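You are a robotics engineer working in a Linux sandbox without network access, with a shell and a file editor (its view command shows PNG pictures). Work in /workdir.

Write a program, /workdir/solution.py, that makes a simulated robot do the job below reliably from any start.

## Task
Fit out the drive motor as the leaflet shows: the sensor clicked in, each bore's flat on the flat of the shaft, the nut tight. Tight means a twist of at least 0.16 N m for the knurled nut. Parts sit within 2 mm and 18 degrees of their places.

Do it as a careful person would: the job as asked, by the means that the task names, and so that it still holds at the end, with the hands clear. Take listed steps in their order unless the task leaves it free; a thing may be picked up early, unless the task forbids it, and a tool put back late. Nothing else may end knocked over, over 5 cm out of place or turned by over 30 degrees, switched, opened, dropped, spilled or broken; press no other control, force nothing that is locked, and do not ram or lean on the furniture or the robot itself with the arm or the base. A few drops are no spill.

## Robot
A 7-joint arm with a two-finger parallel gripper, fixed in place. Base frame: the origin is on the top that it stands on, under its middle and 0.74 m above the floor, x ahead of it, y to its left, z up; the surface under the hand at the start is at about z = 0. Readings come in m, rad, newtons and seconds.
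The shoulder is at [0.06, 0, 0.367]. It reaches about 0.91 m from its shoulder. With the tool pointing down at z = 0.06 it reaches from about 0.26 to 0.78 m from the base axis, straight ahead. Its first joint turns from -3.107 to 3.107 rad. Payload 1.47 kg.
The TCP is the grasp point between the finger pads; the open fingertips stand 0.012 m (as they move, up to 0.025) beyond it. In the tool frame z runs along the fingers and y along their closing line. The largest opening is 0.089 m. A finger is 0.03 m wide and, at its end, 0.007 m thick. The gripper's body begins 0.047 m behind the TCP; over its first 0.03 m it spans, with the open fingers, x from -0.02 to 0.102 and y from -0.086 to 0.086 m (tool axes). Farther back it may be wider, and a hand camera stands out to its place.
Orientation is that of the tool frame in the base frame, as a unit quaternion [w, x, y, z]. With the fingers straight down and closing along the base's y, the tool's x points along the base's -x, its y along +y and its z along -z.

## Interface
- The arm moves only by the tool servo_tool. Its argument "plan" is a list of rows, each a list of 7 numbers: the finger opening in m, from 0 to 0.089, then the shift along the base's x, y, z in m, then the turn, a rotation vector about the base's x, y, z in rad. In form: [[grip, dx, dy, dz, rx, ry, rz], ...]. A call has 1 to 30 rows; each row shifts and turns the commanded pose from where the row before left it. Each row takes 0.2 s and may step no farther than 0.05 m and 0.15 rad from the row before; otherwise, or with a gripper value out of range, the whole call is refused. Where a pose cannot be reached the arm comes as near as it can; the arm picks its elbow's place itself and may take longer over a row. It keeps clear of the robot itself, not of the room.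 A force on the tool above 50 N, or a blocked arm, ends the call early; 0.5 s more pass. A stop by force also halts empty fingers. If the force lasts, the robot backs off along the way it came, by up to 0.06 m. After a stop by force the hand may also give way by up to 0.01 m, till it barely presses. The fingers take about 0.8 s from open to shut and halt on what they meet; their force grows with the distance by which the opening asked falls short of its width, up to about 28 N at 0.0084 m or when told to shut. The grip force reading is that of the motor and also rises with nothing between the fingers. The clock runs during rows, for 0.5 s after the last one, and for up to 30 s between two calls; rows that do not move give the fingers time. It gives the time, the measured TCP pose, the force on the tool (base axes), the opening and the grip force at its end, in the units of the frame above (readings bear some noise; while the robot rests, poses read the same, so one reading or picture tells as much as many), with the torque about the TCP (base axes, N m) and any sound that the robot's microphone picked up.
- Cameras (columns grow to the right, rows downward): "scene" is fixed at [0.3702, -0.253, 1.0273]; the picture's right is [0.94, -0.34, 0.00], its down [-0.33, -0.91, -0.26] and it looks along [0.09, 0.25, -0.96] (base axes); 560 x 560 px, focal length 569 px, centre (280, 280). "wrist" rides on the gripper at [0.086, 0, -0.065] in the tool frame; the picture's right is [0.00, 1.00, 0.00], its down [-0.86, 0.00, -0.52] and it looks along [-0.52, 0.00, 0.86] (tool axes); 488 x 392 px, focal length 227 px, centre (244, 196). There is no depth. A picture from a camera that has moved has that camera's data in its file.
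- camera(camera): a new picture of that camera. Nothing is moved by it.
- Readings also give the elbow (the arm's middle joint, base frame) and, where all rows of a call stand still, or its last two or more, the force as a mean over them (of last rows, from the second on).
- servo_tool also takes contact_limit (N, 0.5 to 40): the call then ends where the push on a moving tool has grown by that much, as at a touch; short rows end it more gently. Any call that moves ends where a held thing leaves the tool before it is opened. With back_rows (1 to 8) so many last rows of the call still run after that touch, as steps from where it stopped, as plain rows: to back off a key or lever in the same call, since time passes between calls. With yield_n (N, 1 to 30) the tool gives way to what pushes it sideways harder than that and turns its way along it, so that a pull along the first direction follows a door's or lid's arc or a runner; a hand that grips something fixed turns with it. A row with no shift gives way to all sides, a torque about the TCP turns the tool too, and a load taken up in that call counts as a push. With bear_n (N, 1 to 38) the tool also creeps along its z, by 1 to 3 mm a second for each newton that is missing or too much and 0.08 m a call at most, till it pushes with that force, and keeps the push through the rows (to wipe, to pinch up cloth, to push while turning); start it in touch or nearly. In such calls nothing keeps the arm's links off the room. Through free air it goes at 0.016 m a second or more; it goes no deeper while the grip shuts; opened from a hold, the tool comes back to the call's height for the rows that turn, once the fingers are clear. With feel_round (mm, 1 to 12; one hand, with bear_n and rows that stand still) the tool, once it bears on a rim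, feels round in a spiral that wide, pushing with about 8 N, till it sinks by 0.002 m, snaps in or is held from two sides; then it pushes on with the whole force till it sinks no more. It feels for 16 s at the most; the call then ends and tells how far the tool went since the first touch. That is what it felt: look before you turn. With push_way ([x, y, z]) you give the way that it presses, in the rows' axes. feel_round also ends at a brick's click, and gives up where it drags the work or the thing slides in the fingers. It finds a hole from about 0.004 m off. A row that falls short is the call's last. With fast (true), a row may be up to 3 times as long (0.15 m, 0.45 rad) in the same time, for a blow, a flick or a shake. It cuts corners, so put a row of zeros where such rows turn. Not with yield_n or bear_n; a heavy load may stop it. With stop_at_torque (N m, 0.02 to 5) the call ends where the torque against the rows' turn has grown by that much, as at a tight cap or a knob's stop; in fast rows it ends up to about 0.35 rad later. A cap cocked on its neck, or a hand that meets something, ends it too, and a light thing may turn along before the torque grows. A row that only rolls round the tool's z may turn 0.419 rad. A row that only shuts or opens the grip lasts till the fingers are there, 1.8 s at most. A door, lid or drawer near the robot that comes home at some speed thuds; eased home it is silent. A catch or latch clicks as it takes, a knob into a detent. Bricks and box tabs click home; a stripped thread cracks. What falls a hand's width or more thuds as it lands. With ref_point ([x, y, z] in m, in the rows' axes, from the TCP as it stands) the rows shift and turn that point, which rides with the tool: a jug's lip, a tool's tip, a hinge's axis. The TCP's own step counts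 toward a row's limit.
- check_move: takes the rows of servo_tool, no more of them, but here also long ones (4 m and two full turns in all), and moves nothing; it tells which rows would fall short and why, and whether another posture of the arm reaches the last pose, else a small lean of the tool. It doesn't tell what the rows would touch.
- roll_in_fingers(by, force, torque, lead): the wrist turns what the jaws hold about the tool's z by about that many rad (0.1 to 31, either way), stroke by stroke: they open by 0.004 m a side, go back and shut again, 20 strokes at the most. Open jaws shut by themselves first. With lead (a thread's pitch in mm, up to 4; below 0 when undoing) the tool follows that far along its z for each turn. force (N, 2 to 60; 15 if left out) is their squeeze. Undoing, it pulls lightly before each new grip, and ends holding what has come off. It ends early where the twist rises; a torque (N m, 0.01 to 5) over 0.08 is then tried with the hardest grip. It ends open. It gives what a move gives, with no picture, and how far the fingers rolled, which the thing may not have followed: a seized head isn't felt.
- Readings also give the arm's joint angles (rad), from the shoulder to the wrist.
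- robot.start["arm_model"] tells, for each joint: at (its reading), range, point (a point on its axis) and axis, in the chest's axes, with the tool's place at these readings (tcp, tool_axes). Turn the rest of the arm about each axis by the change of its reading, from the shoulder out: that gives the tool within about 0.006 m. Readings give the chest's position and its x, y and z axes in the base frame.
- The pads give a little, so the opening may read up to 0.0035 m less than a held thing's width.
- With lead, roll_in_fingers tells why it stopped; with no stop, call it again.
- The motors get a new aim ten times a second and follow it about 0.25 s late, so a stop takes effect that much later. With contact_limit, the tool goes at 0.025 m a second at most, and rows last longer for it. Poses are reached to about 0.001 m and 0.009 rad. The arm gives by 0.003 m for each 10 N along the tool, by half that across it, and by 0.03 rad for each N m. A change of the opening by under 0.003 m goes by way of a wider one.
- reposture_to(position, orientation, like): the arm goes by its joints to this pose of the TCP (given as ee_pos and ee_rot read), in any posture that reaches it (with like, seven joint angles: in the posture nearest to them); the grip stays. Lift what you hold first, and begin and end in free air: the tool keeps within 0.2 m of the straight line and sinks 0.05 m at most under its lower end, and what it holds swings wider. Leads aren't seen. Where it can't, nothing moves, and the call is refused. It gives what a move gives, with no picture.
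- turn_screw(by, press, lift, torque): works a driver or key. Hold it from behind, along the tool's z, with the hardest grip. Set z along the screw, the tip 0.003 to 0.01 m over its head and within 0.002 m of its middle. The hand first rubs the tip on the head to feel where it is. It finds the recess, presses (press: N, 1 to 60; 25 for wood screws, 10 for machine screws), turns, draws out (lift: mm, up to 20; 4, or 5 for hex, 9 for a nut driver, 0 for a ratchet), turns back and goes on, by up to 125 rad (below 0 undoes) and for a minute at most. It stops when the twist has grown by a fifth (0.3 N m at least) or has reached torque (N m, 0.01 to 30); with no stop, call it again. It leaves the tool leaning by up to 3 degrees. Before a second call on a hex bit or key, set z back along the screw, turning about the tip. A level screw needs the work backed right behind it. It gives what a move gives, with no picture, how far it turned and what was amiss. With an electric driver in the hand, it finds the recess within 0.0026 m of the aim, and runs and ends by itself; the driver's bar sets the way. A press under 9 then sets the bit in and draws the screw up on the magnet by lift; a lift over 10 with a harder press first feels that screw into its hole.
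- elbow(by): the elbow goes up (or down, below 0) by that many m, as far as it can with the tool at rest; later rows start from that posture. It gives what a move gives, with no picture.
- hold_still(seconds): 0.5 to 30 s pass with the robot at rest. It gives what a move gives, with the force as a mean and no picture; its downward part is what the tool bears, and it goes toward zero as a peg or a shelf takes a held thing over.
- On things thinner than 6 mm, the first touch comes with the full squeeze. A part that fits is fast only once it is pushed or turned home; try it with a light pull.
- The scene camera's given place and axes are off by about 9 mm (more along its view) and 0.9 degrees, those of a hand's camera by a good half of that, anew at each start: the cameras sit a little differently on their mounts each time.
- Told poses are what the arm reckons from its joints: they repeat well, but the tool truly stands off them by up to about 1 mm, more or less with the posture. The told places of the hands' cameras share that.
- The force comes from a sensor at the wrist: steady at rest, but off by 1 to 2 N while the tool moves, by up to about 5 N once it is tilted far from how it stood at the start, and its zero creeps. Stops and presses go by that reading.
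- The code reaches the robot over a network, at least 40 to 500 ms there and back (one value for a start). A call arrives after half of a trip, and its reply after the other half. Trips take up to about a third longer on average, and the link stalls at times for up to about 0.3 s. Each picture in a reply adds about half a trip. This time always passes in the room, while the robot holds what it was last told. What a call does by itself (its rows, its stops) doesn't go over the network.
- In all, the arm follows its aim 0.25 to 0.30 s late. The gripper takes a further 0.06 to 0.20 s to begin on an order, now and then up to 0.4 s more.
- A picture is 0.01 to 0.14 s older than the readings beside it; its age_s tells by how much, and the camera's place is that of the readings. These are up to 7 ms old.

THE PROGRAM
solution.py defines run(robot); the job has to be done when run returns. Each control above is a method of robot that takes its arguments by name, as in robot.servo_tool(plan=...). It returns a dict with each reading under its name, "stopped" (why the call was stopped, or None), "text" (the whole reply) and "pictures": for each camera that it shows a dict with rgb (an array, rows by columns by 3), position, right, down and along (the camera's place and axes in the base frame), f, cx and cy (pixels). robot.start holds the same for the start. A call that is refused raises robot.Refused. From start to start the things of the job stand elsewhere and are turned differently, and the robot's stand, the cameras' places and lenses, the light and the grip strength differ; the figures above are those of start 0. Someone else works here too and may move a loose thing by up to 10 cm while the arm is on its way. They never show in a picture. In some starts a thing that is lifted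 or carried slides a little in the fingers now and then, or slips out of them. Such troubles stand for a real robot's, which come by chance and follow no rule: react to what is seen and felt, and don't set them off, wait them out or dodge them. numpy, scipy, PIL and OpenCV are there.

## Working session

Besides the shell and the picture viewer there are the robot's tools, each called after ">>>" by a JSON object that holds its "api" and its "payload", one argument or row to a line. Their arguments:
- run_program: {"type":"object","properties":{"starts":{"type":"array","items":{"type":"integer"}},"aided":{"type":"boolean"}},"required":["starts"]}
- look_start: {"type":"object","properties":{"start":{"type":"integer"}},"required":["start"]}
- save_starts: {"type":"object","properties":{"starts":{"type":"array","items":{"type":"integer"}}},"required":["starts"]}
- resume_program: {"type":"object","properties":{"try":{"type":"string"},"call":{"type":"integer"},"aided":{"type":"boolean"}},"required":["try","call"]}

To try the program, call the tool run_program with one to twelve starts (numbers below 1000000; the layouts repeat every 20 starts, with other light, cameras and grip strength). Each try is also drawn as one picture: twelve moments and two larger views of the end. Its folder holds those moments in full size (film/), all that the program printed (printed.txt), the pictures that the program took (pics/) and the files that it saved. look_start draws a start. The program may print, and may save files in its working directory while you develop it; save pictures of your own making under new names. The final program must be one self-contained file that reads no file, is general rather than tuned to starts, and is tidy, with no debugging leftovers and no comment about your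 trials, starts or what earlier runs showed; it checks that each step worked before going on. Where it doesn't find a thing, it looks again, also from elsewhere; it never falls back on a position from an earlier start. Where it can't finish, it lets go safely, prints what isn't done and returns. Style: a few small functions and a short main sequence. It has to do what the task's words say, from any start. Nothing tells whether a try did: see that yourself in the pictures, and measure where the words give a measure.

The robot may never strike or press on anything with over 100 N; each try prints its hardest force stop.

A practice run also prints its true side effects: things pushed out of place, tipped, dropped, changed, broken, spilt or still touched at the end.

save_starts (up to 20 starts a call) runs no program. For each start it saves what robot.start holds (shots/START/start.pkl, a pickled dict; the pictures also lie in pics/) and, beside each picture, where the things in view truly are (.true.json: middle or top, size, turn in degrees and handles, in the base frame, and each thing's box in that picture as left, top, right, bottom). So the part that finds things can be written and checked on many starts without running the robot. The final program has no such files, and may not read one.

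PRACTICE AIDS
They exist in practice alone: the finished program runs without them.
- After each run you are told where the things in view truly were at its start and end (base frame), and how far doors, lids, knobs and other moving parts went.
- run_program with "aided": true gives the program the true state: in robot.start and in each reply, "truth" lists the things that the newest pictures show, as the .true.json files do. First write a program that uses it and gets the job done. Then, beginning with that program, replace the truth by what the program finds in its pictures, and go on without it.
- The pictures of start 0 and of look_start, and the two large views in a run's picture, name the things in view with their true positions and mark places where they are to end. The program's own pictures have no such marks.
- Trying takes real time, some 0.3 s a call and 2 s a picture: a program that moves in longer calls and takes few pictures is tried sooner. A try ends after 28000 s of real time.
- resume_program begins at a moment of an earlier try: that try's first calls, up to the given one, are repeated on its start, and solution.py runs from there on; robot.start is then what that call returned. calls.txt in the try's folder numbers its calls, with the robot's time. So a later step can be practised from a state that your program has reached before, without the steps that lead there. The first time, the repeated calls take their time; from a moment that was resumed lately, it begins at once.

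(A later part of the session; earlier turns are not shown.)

```bash
mkdir -p /workdir/dev; cd /workdir; cat > dev/base.py <<'EOF'
import numpy as np, pickle, cv2
from scipy.spatial.transform import Rotation as Rot

def quat2R(q): return Rot.from_quat([q[1],q[2],q[3],q[0]]).as_matrix()
def R2quat(R):
    q=Rot.from_matrix(R).as_quat(); return [q[3],q[0],q[1],q[2]]
DOWN=np.diag([-1.,1,-1])
def Rz(a): return Rot.from_rotvec([0,0,a]).as_matrix()
def down(yaw,pitch=0): return Rz(yaw)@Rot.from_rotvec([0,-pitch,0]).as_matrix()@DOWN
class Arm:
    def __init__(s,robot):
        s.r=robot; s.last=robot.start; s.grip=0.089; s.n=0; s.log=[]
    @property
    def p(s): return np.array(s.last['ee_pos'])
    @property
    def R(s): return quat2R(s.last['ee_rot'])
    def servo(s,plan,**k):
        s.last=s.r.servo_tool(plan=[[float(x) for x in r] for r in plan],**k); return s.last
    def go(s,p,R=None,grip=None,step=0.04,**k):
        if grip is not None: s.grip=grip
        R=s.R if R is None else R
        d=np.array(p)-s.p; w=Rot.from_matrix(R@s.R.T).as_rotvec()
        n=int(max(1,np.ceil(np.linalg.norm(d)/step),np.ceil(np.linalg.norm(w)/0.14)))
        rows=[[s.grip,*(d/n),*(w/n)]]*n
        while rows:
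            r=s.servo(rows[:30],**k); rows=rows[30:]
            if r['stopped']: print('stopped',r['stopped']); break
        return r
    def pic(s,name,cam='wrist'):
        r=s.r.camera(camera=cam); P=r['pictures'][cam]
        s.n+=1
        pickle.dump(dict(pic=P,read={k:v for k,v in s.last.items() if k!='pictures'},rep={k:v for k,v in r.items() if k!='pictures'}),open(f'd_{s.n:03d}_{name}.pkl','wb'))
        return P
EOF
cat dev/base.py > solution.py; cat >> solution.py <<'EOF'
def run(robot):
    a=Arm(robot)
    T={t['name']:t for t in robot.start['truth']} if isinstance(robot.start['truth'],list) else robot.start['truth']
    print(T)
    L=np.array(T['motor leaflet']['centre']); ly=np.radians(T['motor leaflet']['yaw'])
    ex=np.array([np.cos(ly),np.sin(ly),0]); ey=np.array([-np.sin(ly),np.cos(ly),0])
    yaw=ly+np.pi/2
    for dx in (-0.12,0,0.12):
        for dz,back in ((0.30,0.06),(0.22,0.13)):
            p=L+ex*dx-ey*back; p[2]=dz
            r=a.go(p,down(yaw,0.2)); print(r['text']); print(p, r.keys())
            a.pic('leaf')
EOF
```

```text
(no output)
```

>>> {"api": "run_program", "payload": {
  "starts": [15],
  "aided": true
}}

```text
start 15: the program ran to its end; ended at 13 s after 12 calls; force stops 0; side effects: none; picture: runs/002_start15/film.png
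truly, at the start (base frame, m): shaft spacer middle [0.365, 0.154, 0.005], turned -141.0 degrees; magnet disc middle [0.494, -0.357, 0.007], turned 146.0 degrees; cooling fan middle [0.684, -0.177, 0.01], turned -114.0 degrees; iron flywheel middle [0.3, -0.189, 0.012], turned -1.0 degrees; belt pulley middle [0.315, 0.008, 0.01], turned 169.0 degrees; thrust washer middle [0.544, -0.29, 0.014], turned -45.0 degrees; speed sensor middle [0.436, 0.069, 0.012], turned -110.0 degrees; knurled nut middle [0.505, 0.001, 0.007], turned 118.0 degrees; motor leaflet middle [0.656, 0.143, 0.133], turned -44.0 degrees
truly, at the end (base frame, m): shaft spacer middle [0.365, 0.154, 0.005], turned -141.0 degrees; magnet disc middle [0.494, -0.357, 0.007], turned 146.0 degrees; cooling fan middle [0.684, -0.177, 0.01], turned -114.0 degrees; belt pulley middle [0.315, 0.008, 0.01], turned 169.0 degrees; thrust washer middle [0.544, -0.29, 0.014], turned -45.0 degrees; speed sensor middle [0.436, 0.069, 0.012], turned -110.0 degrees; knurled nut middle [0.505, 0.001, 0.007], turned 118.0 degrees; motor leaflet middle [0.656, 0.143, 0.133], turned -44.0 degrees
2208]
ee_rot: [0.093, -0.389, 0.916, 0.037]
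contact_force: [-0.3, 0.3, -0.5]
ft_torque: [-0.03, -0.03, -0.01]
grip_width: 0.0887
finger_force: 0.1
joint angles: [1.934, -1.553, -1.37, 2.086, -1.478, 1.538, -3.056]
elbow: [0.2119, -0.255, 0.3822]
joints allow a turn about the tool's z of: [6.283, 0.0]
chest position: [0.0001, 0.0002, 0.367]
chest axes: [[1.0, 0.0, 0.0], [0.0, 1.0, 0.0], [0.0, 0.0, 1.0]]
[0.56569441 0.04948583 0.22      ] dict_keys(['stopped', 'text', 'clock', 'ee_pos', 'ee_rot', 'contact_force', 'ft_torque', 'grip_width', 'finger_force', 'joint angles', 'elbow', "joints allow a turn about the tool's z of", 'chest position', 'chest axes', 'truth', 'pictures'])
clock: 10.9
ee_pos: [0.571, 0.0474, 0.2236]
ee_rot: [0.092, -0.388, 0.916, 0.037]
contact_force: [-0.3, 0.0, 0.0]
ft_torque: [-0.01, -0.05, -0.01]
grip_width: 0.0887
finger_force: 0.1
joint angles: [1.997, -1.742, -1.262, 2.061, -1.6, 1.724, -3.061]
elbow: [0.2259, -0.2448, 0.333]
out of reach, approached as far as the arm can: row 1 (row 1: joint 7 at its end (1 is at the shoulder); short by 0.034 m and 0.0 rad)
joints allow a turn about the tool's z of: [6.109, 0.0]
chest position: [0.0001, 0.0002, 0.367]
chest axes: [[1.0, 0.0, 0.0], [0.0, 1.0, 0.0], [0.0, 0.0, 1.0]]
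[0.70064127 0.01648061 0.3       ] dict_keys(['stopped', 'text', 'clock', 'ee_pos', 'ee_rot', 'contact_force', 'ft_torque', 'grip_width', 'finger_force', 'joint angles', 'elbow', 'out of reach, approached as far as the arm can', "joints allow a turn about the tool's z of", 'chest position', 'chest axes', 'truth', 'pictures'])
clock: 12.6
ee_pos: [0.5717, 0.0463, 0.223]
ee_rot: [0.091, -0.388, 0.917, 0.036]
contact_force: [-0.2, 0.1, -0.4]
ft_torque: [-0.02, -0.04, -0.01]
grip_width: 0.0887
finger_force: 0.0
joint angles: [1.988, -1.712, -1.279, 2.058, -1.581, 1.698, -3.063]
elbow: [0.2239, -0.2468, 0.341]
out of reach, approached as far as the arm can: row 1 (row 1: joint 7 at its end (1 is at the shoulder); short by 0.037 m and 0.0 rad)
joints allow a turn about the tool's z of: [6.109, 0.0]
chest position: [0.0001, 0.0002, 0.367]
chest axes: [[1.0, 0.0, 0.0], [0.0, 1.0, 0.0], [0.0, 0.0, 1.0]]
[ 0.65201519 -0.03387318  0.22      ] dict_keys(['stopped', 'text', 'clock', 'ee_pos', 'ee_rot', 'contact_force', 'ft_torque', 'grip_width', 'finger_force', 'joint angles', 'elbow', 'out of reach, approached as far as the arm can', "joints allow a turn about the tool's z of", 'chest position', 'chest axes', 'truth', 'pictures'])
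```

```bash
cd /workdir; ls runs/002_start15 runs/002_start15/*/; cat runs/002_start15/calls.txt; head -c 3000 runs/002_start15/printed.txt; python3 -c "
from PIL import Image
import glob
f=sorted(glob.glob('runs/002_start15/pics/*wrist.png'))
print(f)
W=Image.new('RGB',(976*2,784))
for i,k in enumerate(f[-6:][:2]): W.paste(Image.open(k).resize((976,784),Image.LANCZOS),(i*976,0))
W.save('/tmp/a.png')
"
```

```text
runs/002_start15:
calls.txt
d_001_leaf.pkl
d_002_leaf.pkl
d_003_leaf.pkl
d_004_leaf.pkl
d_005_leaf.pkl
d_006_leaf.pkl
film
film.png
pics
printed.txt
solution.py

runs/002_start15/film/:
00_0s.png
01_0s.png
02_7s.png
03_7s.png
04_7s.png
05_7s.png
06_13s.png
07_13s.png
08_13s.png
09_13s.png
10_13s.png
11_13s.png

runs/002_start15/pics/:
000_scene.json
000_scene.png
000_wrist.json
000_wrist.png
002_wrist.json
002_wrist.png
004_wrist.json
004_wrist.png
007_wrist.json
007_wrist.png
009_wrist.json
009_wrist.png
011_wrist.json
011_wrist.png
014_wrist.json
014_wrist.png
1 2.0 s servo_tool
2 2.5 s camera
3 4.3 s servo_tool
4 4.8 s camera
5 6.9 s servo_tool
6 7.3 s camera
7 9.0 s servo_tool
8 9.5 s camera
9 10.9 s servo_tool
10 11.3 s camera
11 12.6 s servo_tool
12 12.9 s camera
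{'shaft spacer': {'name': 'shaft spacer', 'centre': [0.365, 0.154, 0.005], 'size': [0.02, 0.02, 0.01], 'yaw': -141.0, 'tilt': 0, 'foot_top_z': [0.0, 0.01]}, 'magnet disc': {'name': 'magnet disc', 'centre': [0.494, -0.357, 0.007], 'size': [0.042, 0.042, 0.013], 'yaw': 146.0, 'tilt': 0, 'foot_top_z': [0.0, 0.013]}, 'cooling fan': {'name': 'cooling fan', 'centre': [0.684, -0.177, 0.01], 'size': [0.077, 0.078, 0.02], 'yaw': -114.0, 'tilt': 0, 'foot_top_z': [0.0, 0.02]}, 'iron flywheel': {'name': 'iron flywheel', 'centre': [0.3, -0.189, 0.012], 'size': [0.087, 0.088, 0.024], 'yaw': -1.0, 'tilt': 0, 'foot_top_z': [0.0, 0.024]}, 'belt pulley': {'name': 'belt pulley', 'centre': [0.315, 0.008, 0.01], 'size': [0.028, 0.028, 0.02], 'yaw': 169.0, 'tilt': 0, 'foot_top_z': [0.0, 0.02]}, 'thrust washer': {'name': 'thrust washer', 'centre': [0.544, -0.29, 0.014], 'size': [0.026, 0.026, 0.004], 'yaw': -45.0, 'tilt': 0, 'foot_top_z': [0.012, 0.016]}, 'speed sensor': {'name': 'speed sensor', 'centre': [0.436, 0.069, 0.012], 'size': [0.012, 0.016, 0.023], 'yaw': -110.0, 'tilt': 0, 'foot_top_z': [0.0, 0.023]}, 'knurled nut': {'name': 'knurled nut', 'centre': [0.505, 0.001, 0.007], 'size': [0.03, 0.03, 0.014], 'yaw': 118.0, 'tilt': 0, 'foot_top_z': [0.0, 0.014]}, 'motor leaflet': {'name': 'motor leaflet', 'centre': [0.656, 0.143, 0.133], 'size': [0.42, 0.193, 0.265], 'yaw': -44.0, 'tilt': 0, 'foot_top_z': [0.0, 0.265]}}
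clock: 2.0
ee_pos: [0.5284, 0.1838, 0.2999]
ee_rot: [0.092, -0.39, 0.915, 0.04]
contact_force: [-0.1, 0.1, -0.4]
ft_torque: [0.0, -0.02, -0.01]
grip_width: 0.0887
finger_force: 0.0
joint angles: [2.046, -0.682, -1.506, 2.105, -0.756, 1.002, -3.063]
elbow: [0.1899, -0.1379, 0.5969]
joints allow a turn about the tool's z of: [6.283, -0.175]
chest position: [0.0001, 0.0002, 0.367]
chest axes: [[1.0, 0.0, 0.0], [0.0, 1.0, 0.0], [0.0, 0.0, 1.0]]
[0.52799972 0.18319862 0.3       ] dict_keys(['stopped', 'text', 'clock', 'ee_pos', 'ee_rot', 'contact_force', 'ft_torque', 'grip_width', 'finger_force', 'joint angles', 'elbow', "joints allow a turn about the tool's z of", 'chest position', 'chest axes', 'truth', 'pictures'])
clock: 4.3
ee_pos: [0.4785, 0.1326, 0.2202]
ee_rot: [0.093, -0.388, 0.916, 0.04]
contact_force: [-0.2, 0.0, -0.1]
ft_torque: [0.0, -0.03, -0.01]
grip_width: 0.0887
finger_force: 0.1
joint angles: [1.827, -0.841, -1.501, 2.398, -1.03, 0.899, -2.955]
elbow: [0.1651, -0.1959, 0.565]
joints allow a turn about the tool's z of: [6.283, -0.175]
chest position: [0.0001, 0.0002, 0.367]
chest axes: [[1.0, 0.0, 0.0], [0.0, 1.0, 0.0], [0.0, 0.0, 1.0]]
[0.47937364 0.13284483 0.22      ] dict_keys(['stopped', 'text', 'clock', 'ee_pos', 'ee_rot', 'contact_force', 'ft_torque', 'grip_width', 'finger_force', 'joint angles', 'elbow', "joints allow a turn about the tool's z of", 'chest position', 'chest axes', 'truth', 'pictures'])
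clock: 6.9
ee_pos: [0.6147, 0.0993, 0.2996]
ee_rot: [0.09, -0.387, 0.917, 0.039]
contact_force: [-0.3, 0.2, -0.3]
ft_torque: [-0.02, ['runs/002_start15/pics/000_wrist.png', 'runs/002_start15/pics/002_wrist.png', 'runs/002_start15/pics/004_wrist.png', 'runs/002_start15/pics/007_wrist.png', 'runs/002_start15/pics/009_wrist.png', 'runs/002_start15/pics/011_wrist.png', 'runs/002_start15/pics/014_wrist.png']
```

View /workdir/runs/002_start15/film.png

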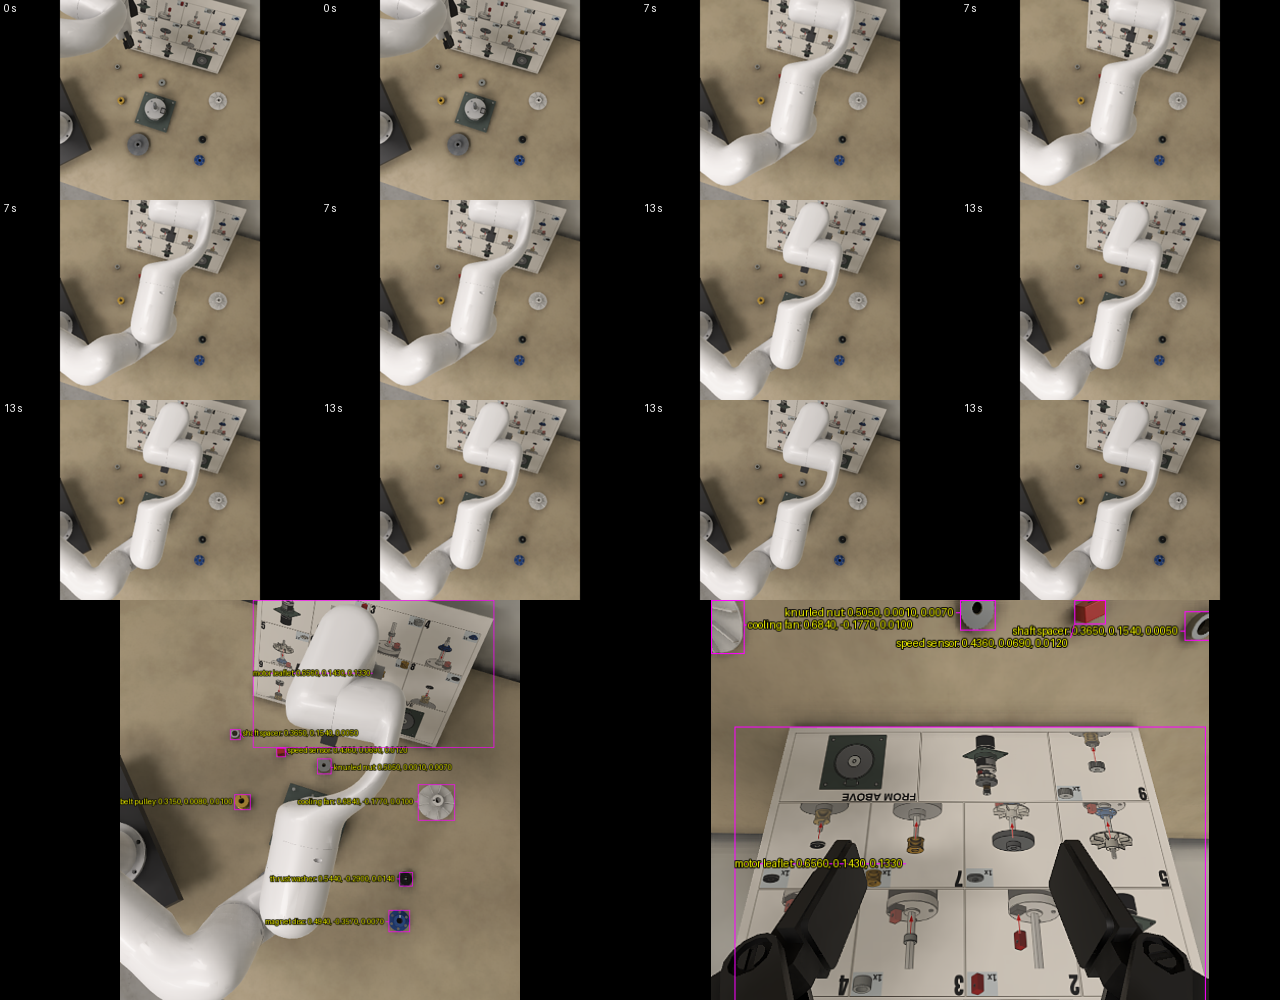

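```bash
cd /workdir; python3 -c "
from PIL import Image
import glob
f=sorted(glob.glob('runs/002_start15/pics/*wrist.png'))
W=Image.new('RGB',(976*2,784*2))
for i,k in enumerate(f[1:5]): W.paste(Image.open(k).rotate(180).resize((976,784),Image.LANCZOS),((i%2)*976,(i//2)*784))
W.save('/tmp/a.png')
"
```

```text
(no output)
```

View /tmp/a.png

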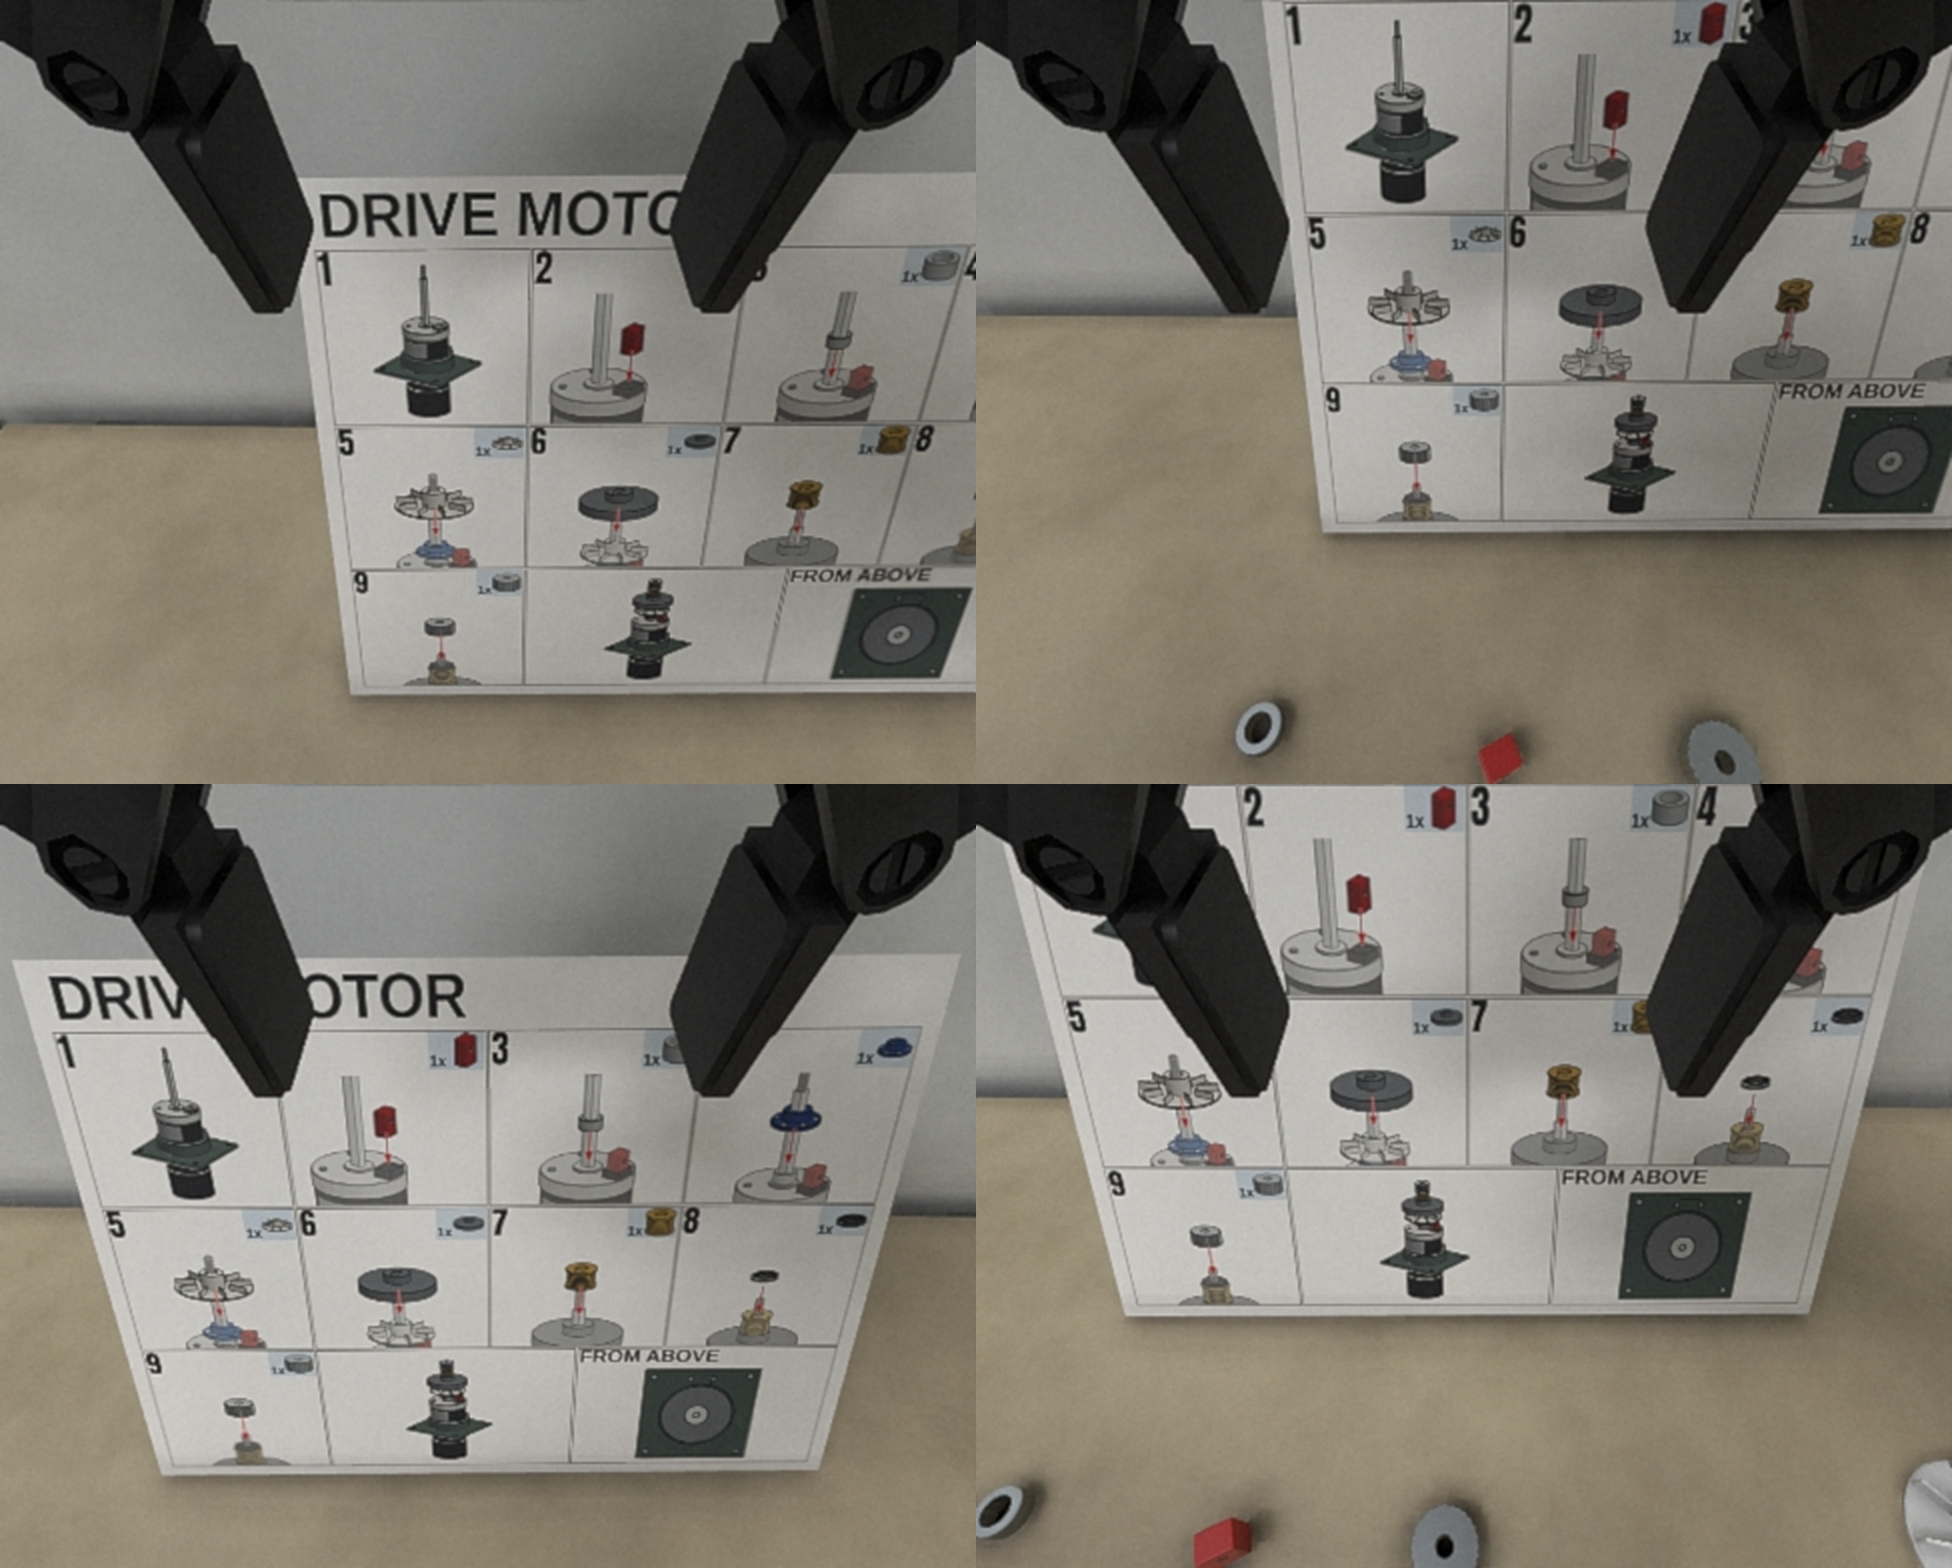

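```bash
cd /workdir; cat >> dev/base.py <<'EOF'
def fk(M,q):
    T=np.eye(4)
    for at,pt,ax,v in zip(M['at'],M['point'],M['axis'],q):
        ax=np.array(ax)/np.linalg.norm(ax)
        S=np.eye(4); S[:3,:3]=Rot.from_rotvec(ax*(v-at)).as_matrix(); S[:3,3]=pt-S[:3,:3]@pt
        T=T@S
    return T[:3,:3]@M['tcp']+T[:3,3]+[0,0,0.367], T[:3,:3]@np.array(M['tool_axes']).T
def wrap(a): return (a+np.pi)%(2*np.pi)-np.pi
def nice(p,yaw):
    az=np.arctan2(p[1],p[0]-0.06)
    return [az,0.0,0,2.0,0,1.1,float(wrap(az+np.pi-yaw))]
def repost(a,p,yaw):
    a.last=a.r.reposture_to(position=[float(x) for x in p],orientation=[float(x) for x in R2quat(down(yaw))],like=nice(p,yaw))
    return a.last
def ray(P,u,v):
    return np.array(P['along'])+np.array(P['right'])*(u-P['cx'])/P['f']+np.array(P['down'])*(v-P['cy'])/P['f']
def onplane(P,u,v,z):
    d=ray(P,u,v); o=np.array(P['position']); return o+d*(z-o[2])/d[2]
def proj(P,X):
    d=np.asarray(X)-np.array(P['position']); z=d@np.array(P['along'])
    return np.stack([P['cx']+P['f']*(d@np.array(P['right']))/z,P['cy']+P['f']*(d@np.array(P['down']))/z],-1)
EOF
python3 -c "
exec(open('dev/base.py').read())
d=pickle.load(open('shots/15/start.pkl','rb'))
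P=d['pictures']['scene']
for u,v in [(240,817-560),(326,838-560),(298,930-560),(209,902-560)]: print(onplane(P,u,v,0.004))
M=d['arm_model']
print(fk(M,d['joint angles']))
for q in ([0]*7,[0,0,0,2,0,1.1,0],[0,0.5,0,2,0,0.64,0]): print(fk(M,q))
"

```

```text
[ 0.41990433 -0.01747106  0.004     ]
[ 0.52188399 -0.10889871  0.004     ]
[ 0.41739055 -0.21283662  0.004     ]
[ 0.3183208  -0.11306043  0.004     ]
(array([0.42799619, 0.13010287, 0.3050746 ]), array([[-9.99999357e-01, -6.76942727e-04,  2.14358812e-03],
       [-6.77496692e-04,  1.00000043e+00, -1.15447932e-03],
       [-2.14412665e-03, -1.15417201e-03, -9.99999036e-01]]))
(array([-4.09984216e-02, -3.46039462e-05,  1.24927643e+00]), array([[-1.00000186e+00,  1.79243175e-04, -1.05779810e-04],
       [-1.81152026e-04, -1.00000130e+00, -1.05908282e-04],
       [-1.04478985e-04, -1.07649246e-04,  1.00000199e+00]]))
(array([5.42495465e-01, 1.53814241e-04, 3.44591018e-01]), array([[ 9.99132685e-01,  2.63302978e-05,  4.16864294e-02],
       [ 1.69257958e-05, -1.00000131e+00,  1.81702341e-04],
       [ 4.16851095e-02, -1.79000204e-04, -9.99132728e-01]]))
(array([5.90120134e-01, 1.52609548e-04, 1.24329185e-01]), array([[ 1.00000044e+00, -2.57630002e-05,  1.69843817e-03],
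       [-2.80002304e-05, -1.00000131e+00,  1.88654347e-04],
       [ 1.69711273e-03, -1.86938250e-04, -1.00000054e+00]]))
```

```bash
cd /workdir; cat dev/base.py > solution.py; cat >> solution.py <<'EOF'
def run(robot):
    a=Arm(robot)
    T={t['name']:t for t in robot.start['truth']}
    m=np.array([0.419,-0.113,0.30])
    az=np.arctan2(m[1],m[0]-0.06)
    r=repost(a,m,az+np.pi); print(r['text'])
    a.pic('high'); a.pic('scene','scene')
    a.go(m+[0,0,-0.08],down(az+np.pi))
    for k in (0,1,2,3,2,1,0,-1,-2,-3,-2,-1,0):
        y=az+np.pi+k*np.pi/4
        r=a.go(m+[0,0,-0.08],down(y)); print(k,r['ee_pos'],r['joint angles'])
        if a.n<10 and k not in getattr(a,'seen',[]):
            a.seen=getattr(a,'seen',[])+[k]; a.pic('motor')
    for n,t in T.items():
        if 'leaflet' in n: continue
        c=np.array(t['centre'])
        y=np.arctan2(m[1]-c[1],m[0]-c[0])
        az=np.arctan2(c[1],c[0]-0.06)
        y=az+np.pi+np.clip(wrap(y-az-np.pi),-2.6,2.6)
        cur=np.arctan2(-a.R[1,0],-a.R[0,0]); ca=np.arctan2(a.p[1],a.p[0]-0.06)
        a.go([a.p[0],a.p[1],0.25]); a.go(a.p,down(ca+np.pi))
        a.go([c[0],c[1],0.25],down(az+np.pi))
        a.go([c[0],c[1],0.25],down(y))
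        r=a.go([c[0],c[1],0.045],down(y)); print(n,c,r['ee_pos'],r['joint angles'])
        a.pic(n.split()[1])
EOF
```

```text
(no output)
```

>>> {"api": "run_program", "payload": {
  "starts": [15],
  "aided": true
}}

```text
start 15: the program ran to its end; ended at 143 s after 72 calls; force stops 0; side effects: none; picture: runs/003_start15/film.png
truly, at the start (base frame, m): shaft spacer middle [0.365, 0.154, 0.005], turned -141.0 degrees; magnet disc middle [0.494, -0.357, 0.007], turned 146.0 degrees; cooling fan middle [0.684, -0.177, 0.01], turned -114.0 degrees; iron flywheel middle [0.3, -0.189, 0.012], turned -1.0 degrees; belt pulley middle [0.315, 0.008, 0.01], turned 169.0 degrees; thrust washer middle [0.544, -0.29, 0.014], turned -45.0 degrees; speed sensor middle [0.436, 0.069, 0.012], turned -110.0 degrees; knurled nut middle [0.505, 0.001, 0.007], turned 118.0 degrees; motor leaflet middle [0.656, 0.143, 0.133], turned -44.0 degrees
truly, at the end (base frame, m): magnet disc middle [0.494, -0.357, 0.007], turned 146.0 degrees; cooling fan middle [0.684, -0.177, 0.01], turned -114.0 degrees; iron flywheel middle [0.3, -0.189, 0.012], turned -1.0 degrees; belt pulley middle [0.315, 0.008, 0.01], turned 169.0 degrees; thrust washer middle [0.544, -0.29, 0.014], turned -45.0 degrees; speed sensor middle [0.436, 0.069, 0.012], turned -110.0 degrees; knurled nut middle [0.505, 0.001, 0.007], turned 118.0 degrees; motor leaflet middle [0.656, 0.143, 0.133], turned -44.0 degrees
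clock: 3.8
ee_pos: [0.4189, -0.1131, 0.3002]
ee_rot: [-0.001, 0.989, -0.151, 0.001]
contact_force: [-0.2, 0.1, 0.1]
ft_torque: [-0.02, -0.02, 0.0]
grip_width: 0.0887
finger_force: 0.0
joint angles: [-0.295, -0.283, -0.01, 2.412, -0.002, 1.011, 0.0]
elbow: [0.0299, 0.0081, 0.6629]
chest position: [0.0001, 0.0002, 0.367]
chest axes: [[1.0, 0.0, 0.0], [0.0, 1.0, 0.0], [0.0, 0.0, 1.0]]
0 [0.4185, -0.1132, 0.2207] [-0.291, -0.147, -0.014, 2.536, -0.007, 0.752, 0.009]
1 [0.4191, -0.1134, 0.2191] [-0.223, -0.141, -0.082, 2.536, -0.021, 0.747, -0.773]
2 [0.4191, -0.1129, 0.2205] [-0.157, -0.143, -0.147, 2.531, -0.033, 0.756, -1.545]
3 [0.4192, -0.1128, 0.2203] [-0.091, -0.145, -0.216, 2.532, -0.04, 0.754, -2.328]
2 [0.4194, -0.1126, 0.219] [-0.15, -0.141, -0.152, 2.532, -0.038, 0.75, -1.534]
1 [0.419, -0.1135, 0.2202] [-0.208, -0.145, -0.099, 2.536, -0.017, 0.749, -0.777]
0 [0.4185, -0.1129, 0.2199] [-0.267, -0.147, -0.038, 2.538, -0.012, 0.747, 0.012]
-1 [0.4192, -0.1124, 0.2206] [-0.325, -0.145, 0.021, 2.534, 0.0, 0.75, 0.789]
-2 [0.419, -0.1134, 0.2202] [-0.382, -0.147, 0.077, 2.538, 0.019, 0.745, 1.553]
-3 [0.4195, -0.1134, 0.2198] [-0.44, -0.143, 0.134, 2.534, 0.031, 0.747, 2.33]
-2 [0.4194, -0.1121, 0.2197] [-0.374, -0.143, 0.07, 2.534, 0.019, 0.75, 1.559]
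-1 [0.4184, -0.1126, 0.2195] [-0.311, -0.145, 0.009, 2.538, -0.007, 0.75, 0.794]
0 [0.4191, -0.1128, 0.2201] [-0.244, -0.143, -0.061, 2.534, -0.012, 0.749, 0.009]
shaft spacer [0.365 0.154 0.005] [0.365, 0.1542, 0.0452] [0.377, 0.354, 0.056, 2.672, -0.15, 0.12, -1.19]
magnet disc [ 0.494 -0.357  0.007] [0.4945, -0.3577, 0.0448] [-0.504, 0.777, -0.192, 1.822, 0.248, 0.562, 0.422]
cooling fan [ 0.684 -0.177  0.01 ] [0.6833, -0.1769, 0.0449] [-0.255, 1.004, -0.028, 1.36, 0.033, 0.777, -0.058]
iron flywheel [ 0.3   -0.189  0.012] [0.299, -0.1886, 0.0453] [-0.754, 0.302, 0.037, 2.796, -0.183, 0.044, 2.033]
belt pulley [0.315 0.008 0.01 ] [0.3144, 0.0085, 0.0443] [0.145, 0.269, 0.096, 2.904, 0.773, -0.038, -2.815]
thrust washer [ 0.544 -0.29   0.014] [0.5446, -0.2902, 0.0455] [-0.298, 0.789, -0.251, 1.812, 0.325, 0.576, 0.204]
speed sensor [0.436 0.069 0.012] [0.4346, 0.0696, 0.0448] [0.211, 0.415, -0.017, 2.539, 0.075, 0.192, -1.361]
knurled nut [0.505 0.001 0.007] [0.5048, 0.002, 0.0443] [0.031, 0.524, -0.023, 2.313, 0.04, 0.307, -0.951]
```

```bash
cd /workdir; cat > dev/mont.py <<'EOF'
import sys,pickle,numpy as np,cv2
def mont(ims,cols,out='/tmp/a.png'):
    h=max(i.shape[0] for i in ims); w=max(i.shape[1] for i in ims)
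    rows=(len(ims)+cols-1)//cols
    W=np.zeros((rows*h,cols*w,3),np.uint8)
    for k,i in enumerate(ims):
        if i.ndim==2: i=np.dstack([i]*3)
        W[(k//cols)*h:(k//cols)*h+i.shape[0],(k%cols)*w:(k%cols)*w+i.shape[1]]=i
    cv2.imwrite(out,W[...,::-1])
def crop(im,u,v,r,s):
    M=np.array([[s,0,-(u-r)*s],[0,s,-(v-r)*s]],float)
    return cv2.warpAffine(np.asarray(im),M,(int(2*r*s),int(2*r*s)),flags=cv2.INTER_CUBIC)
if __name__=='__main__':
    cols=int(sys.argv[1]); s=float(sys.argv[2])
    ims=[]
    for f in sys.argv[3:]:
        im=np.asarray(pickle.load(open(f,'rb'))['pic']['rgb']) if f.endswith('pkl') else cv2.imread(f)[...,::-1]
        ims.append(cv2.resize(im,None,fx=s,fy=s,interpolation=cv2.INTER_CUBIC))
    mont(ims,cols)
EOF
python3 dev/mont.py 4 1 runs/003_start15/d_001* runs/003_start15/d_00[3-9]*
```

```text
(no output)
```

View /tmp/a.png

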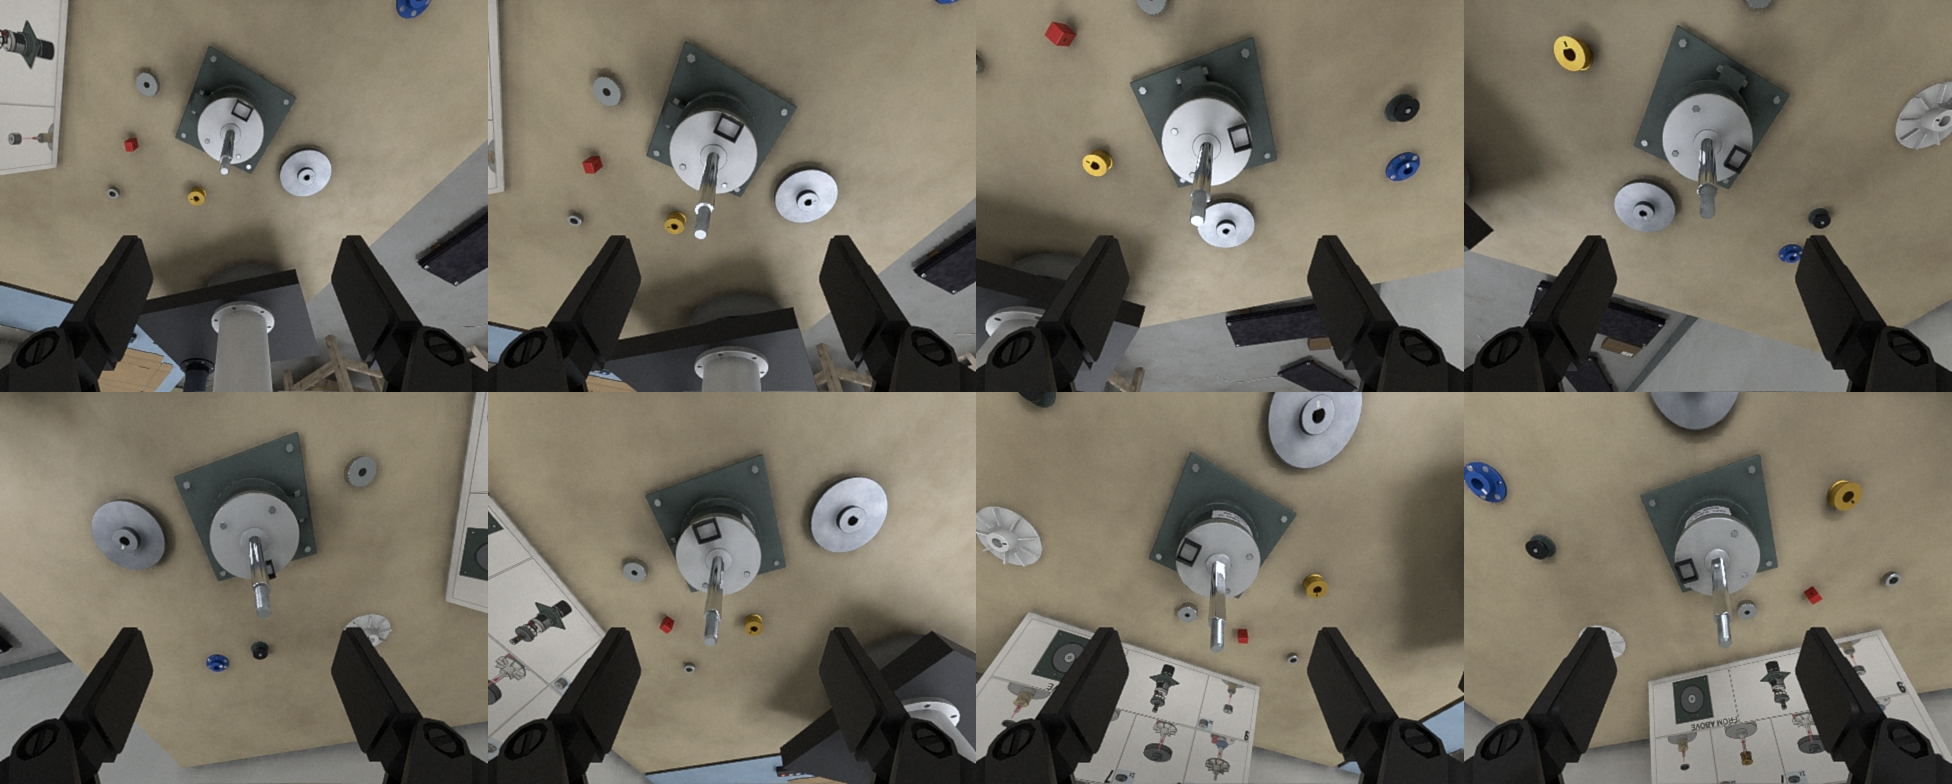

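```bash
cd /workdir; python3 -c "
import sys; sys.path.insert(0,'dev')
from mont import *
import glob
ims=[crop(pickle.load(open(f,'rb'))['pic']['rgb'],235,170,90,2.7) for f in sorted(glob.glob('runs/003_start15/d_*motor*'))]
mont(ims,4)
ims=[crop(pickle.load(open(f,'rb'))['pic']['rgb'],240,225,60,4) for f in sorted(glob.glob('runs/003_start15/d_01*'))]
mont(ims,4,'/tmp/b.png')
"
```

```text
(no output)
```

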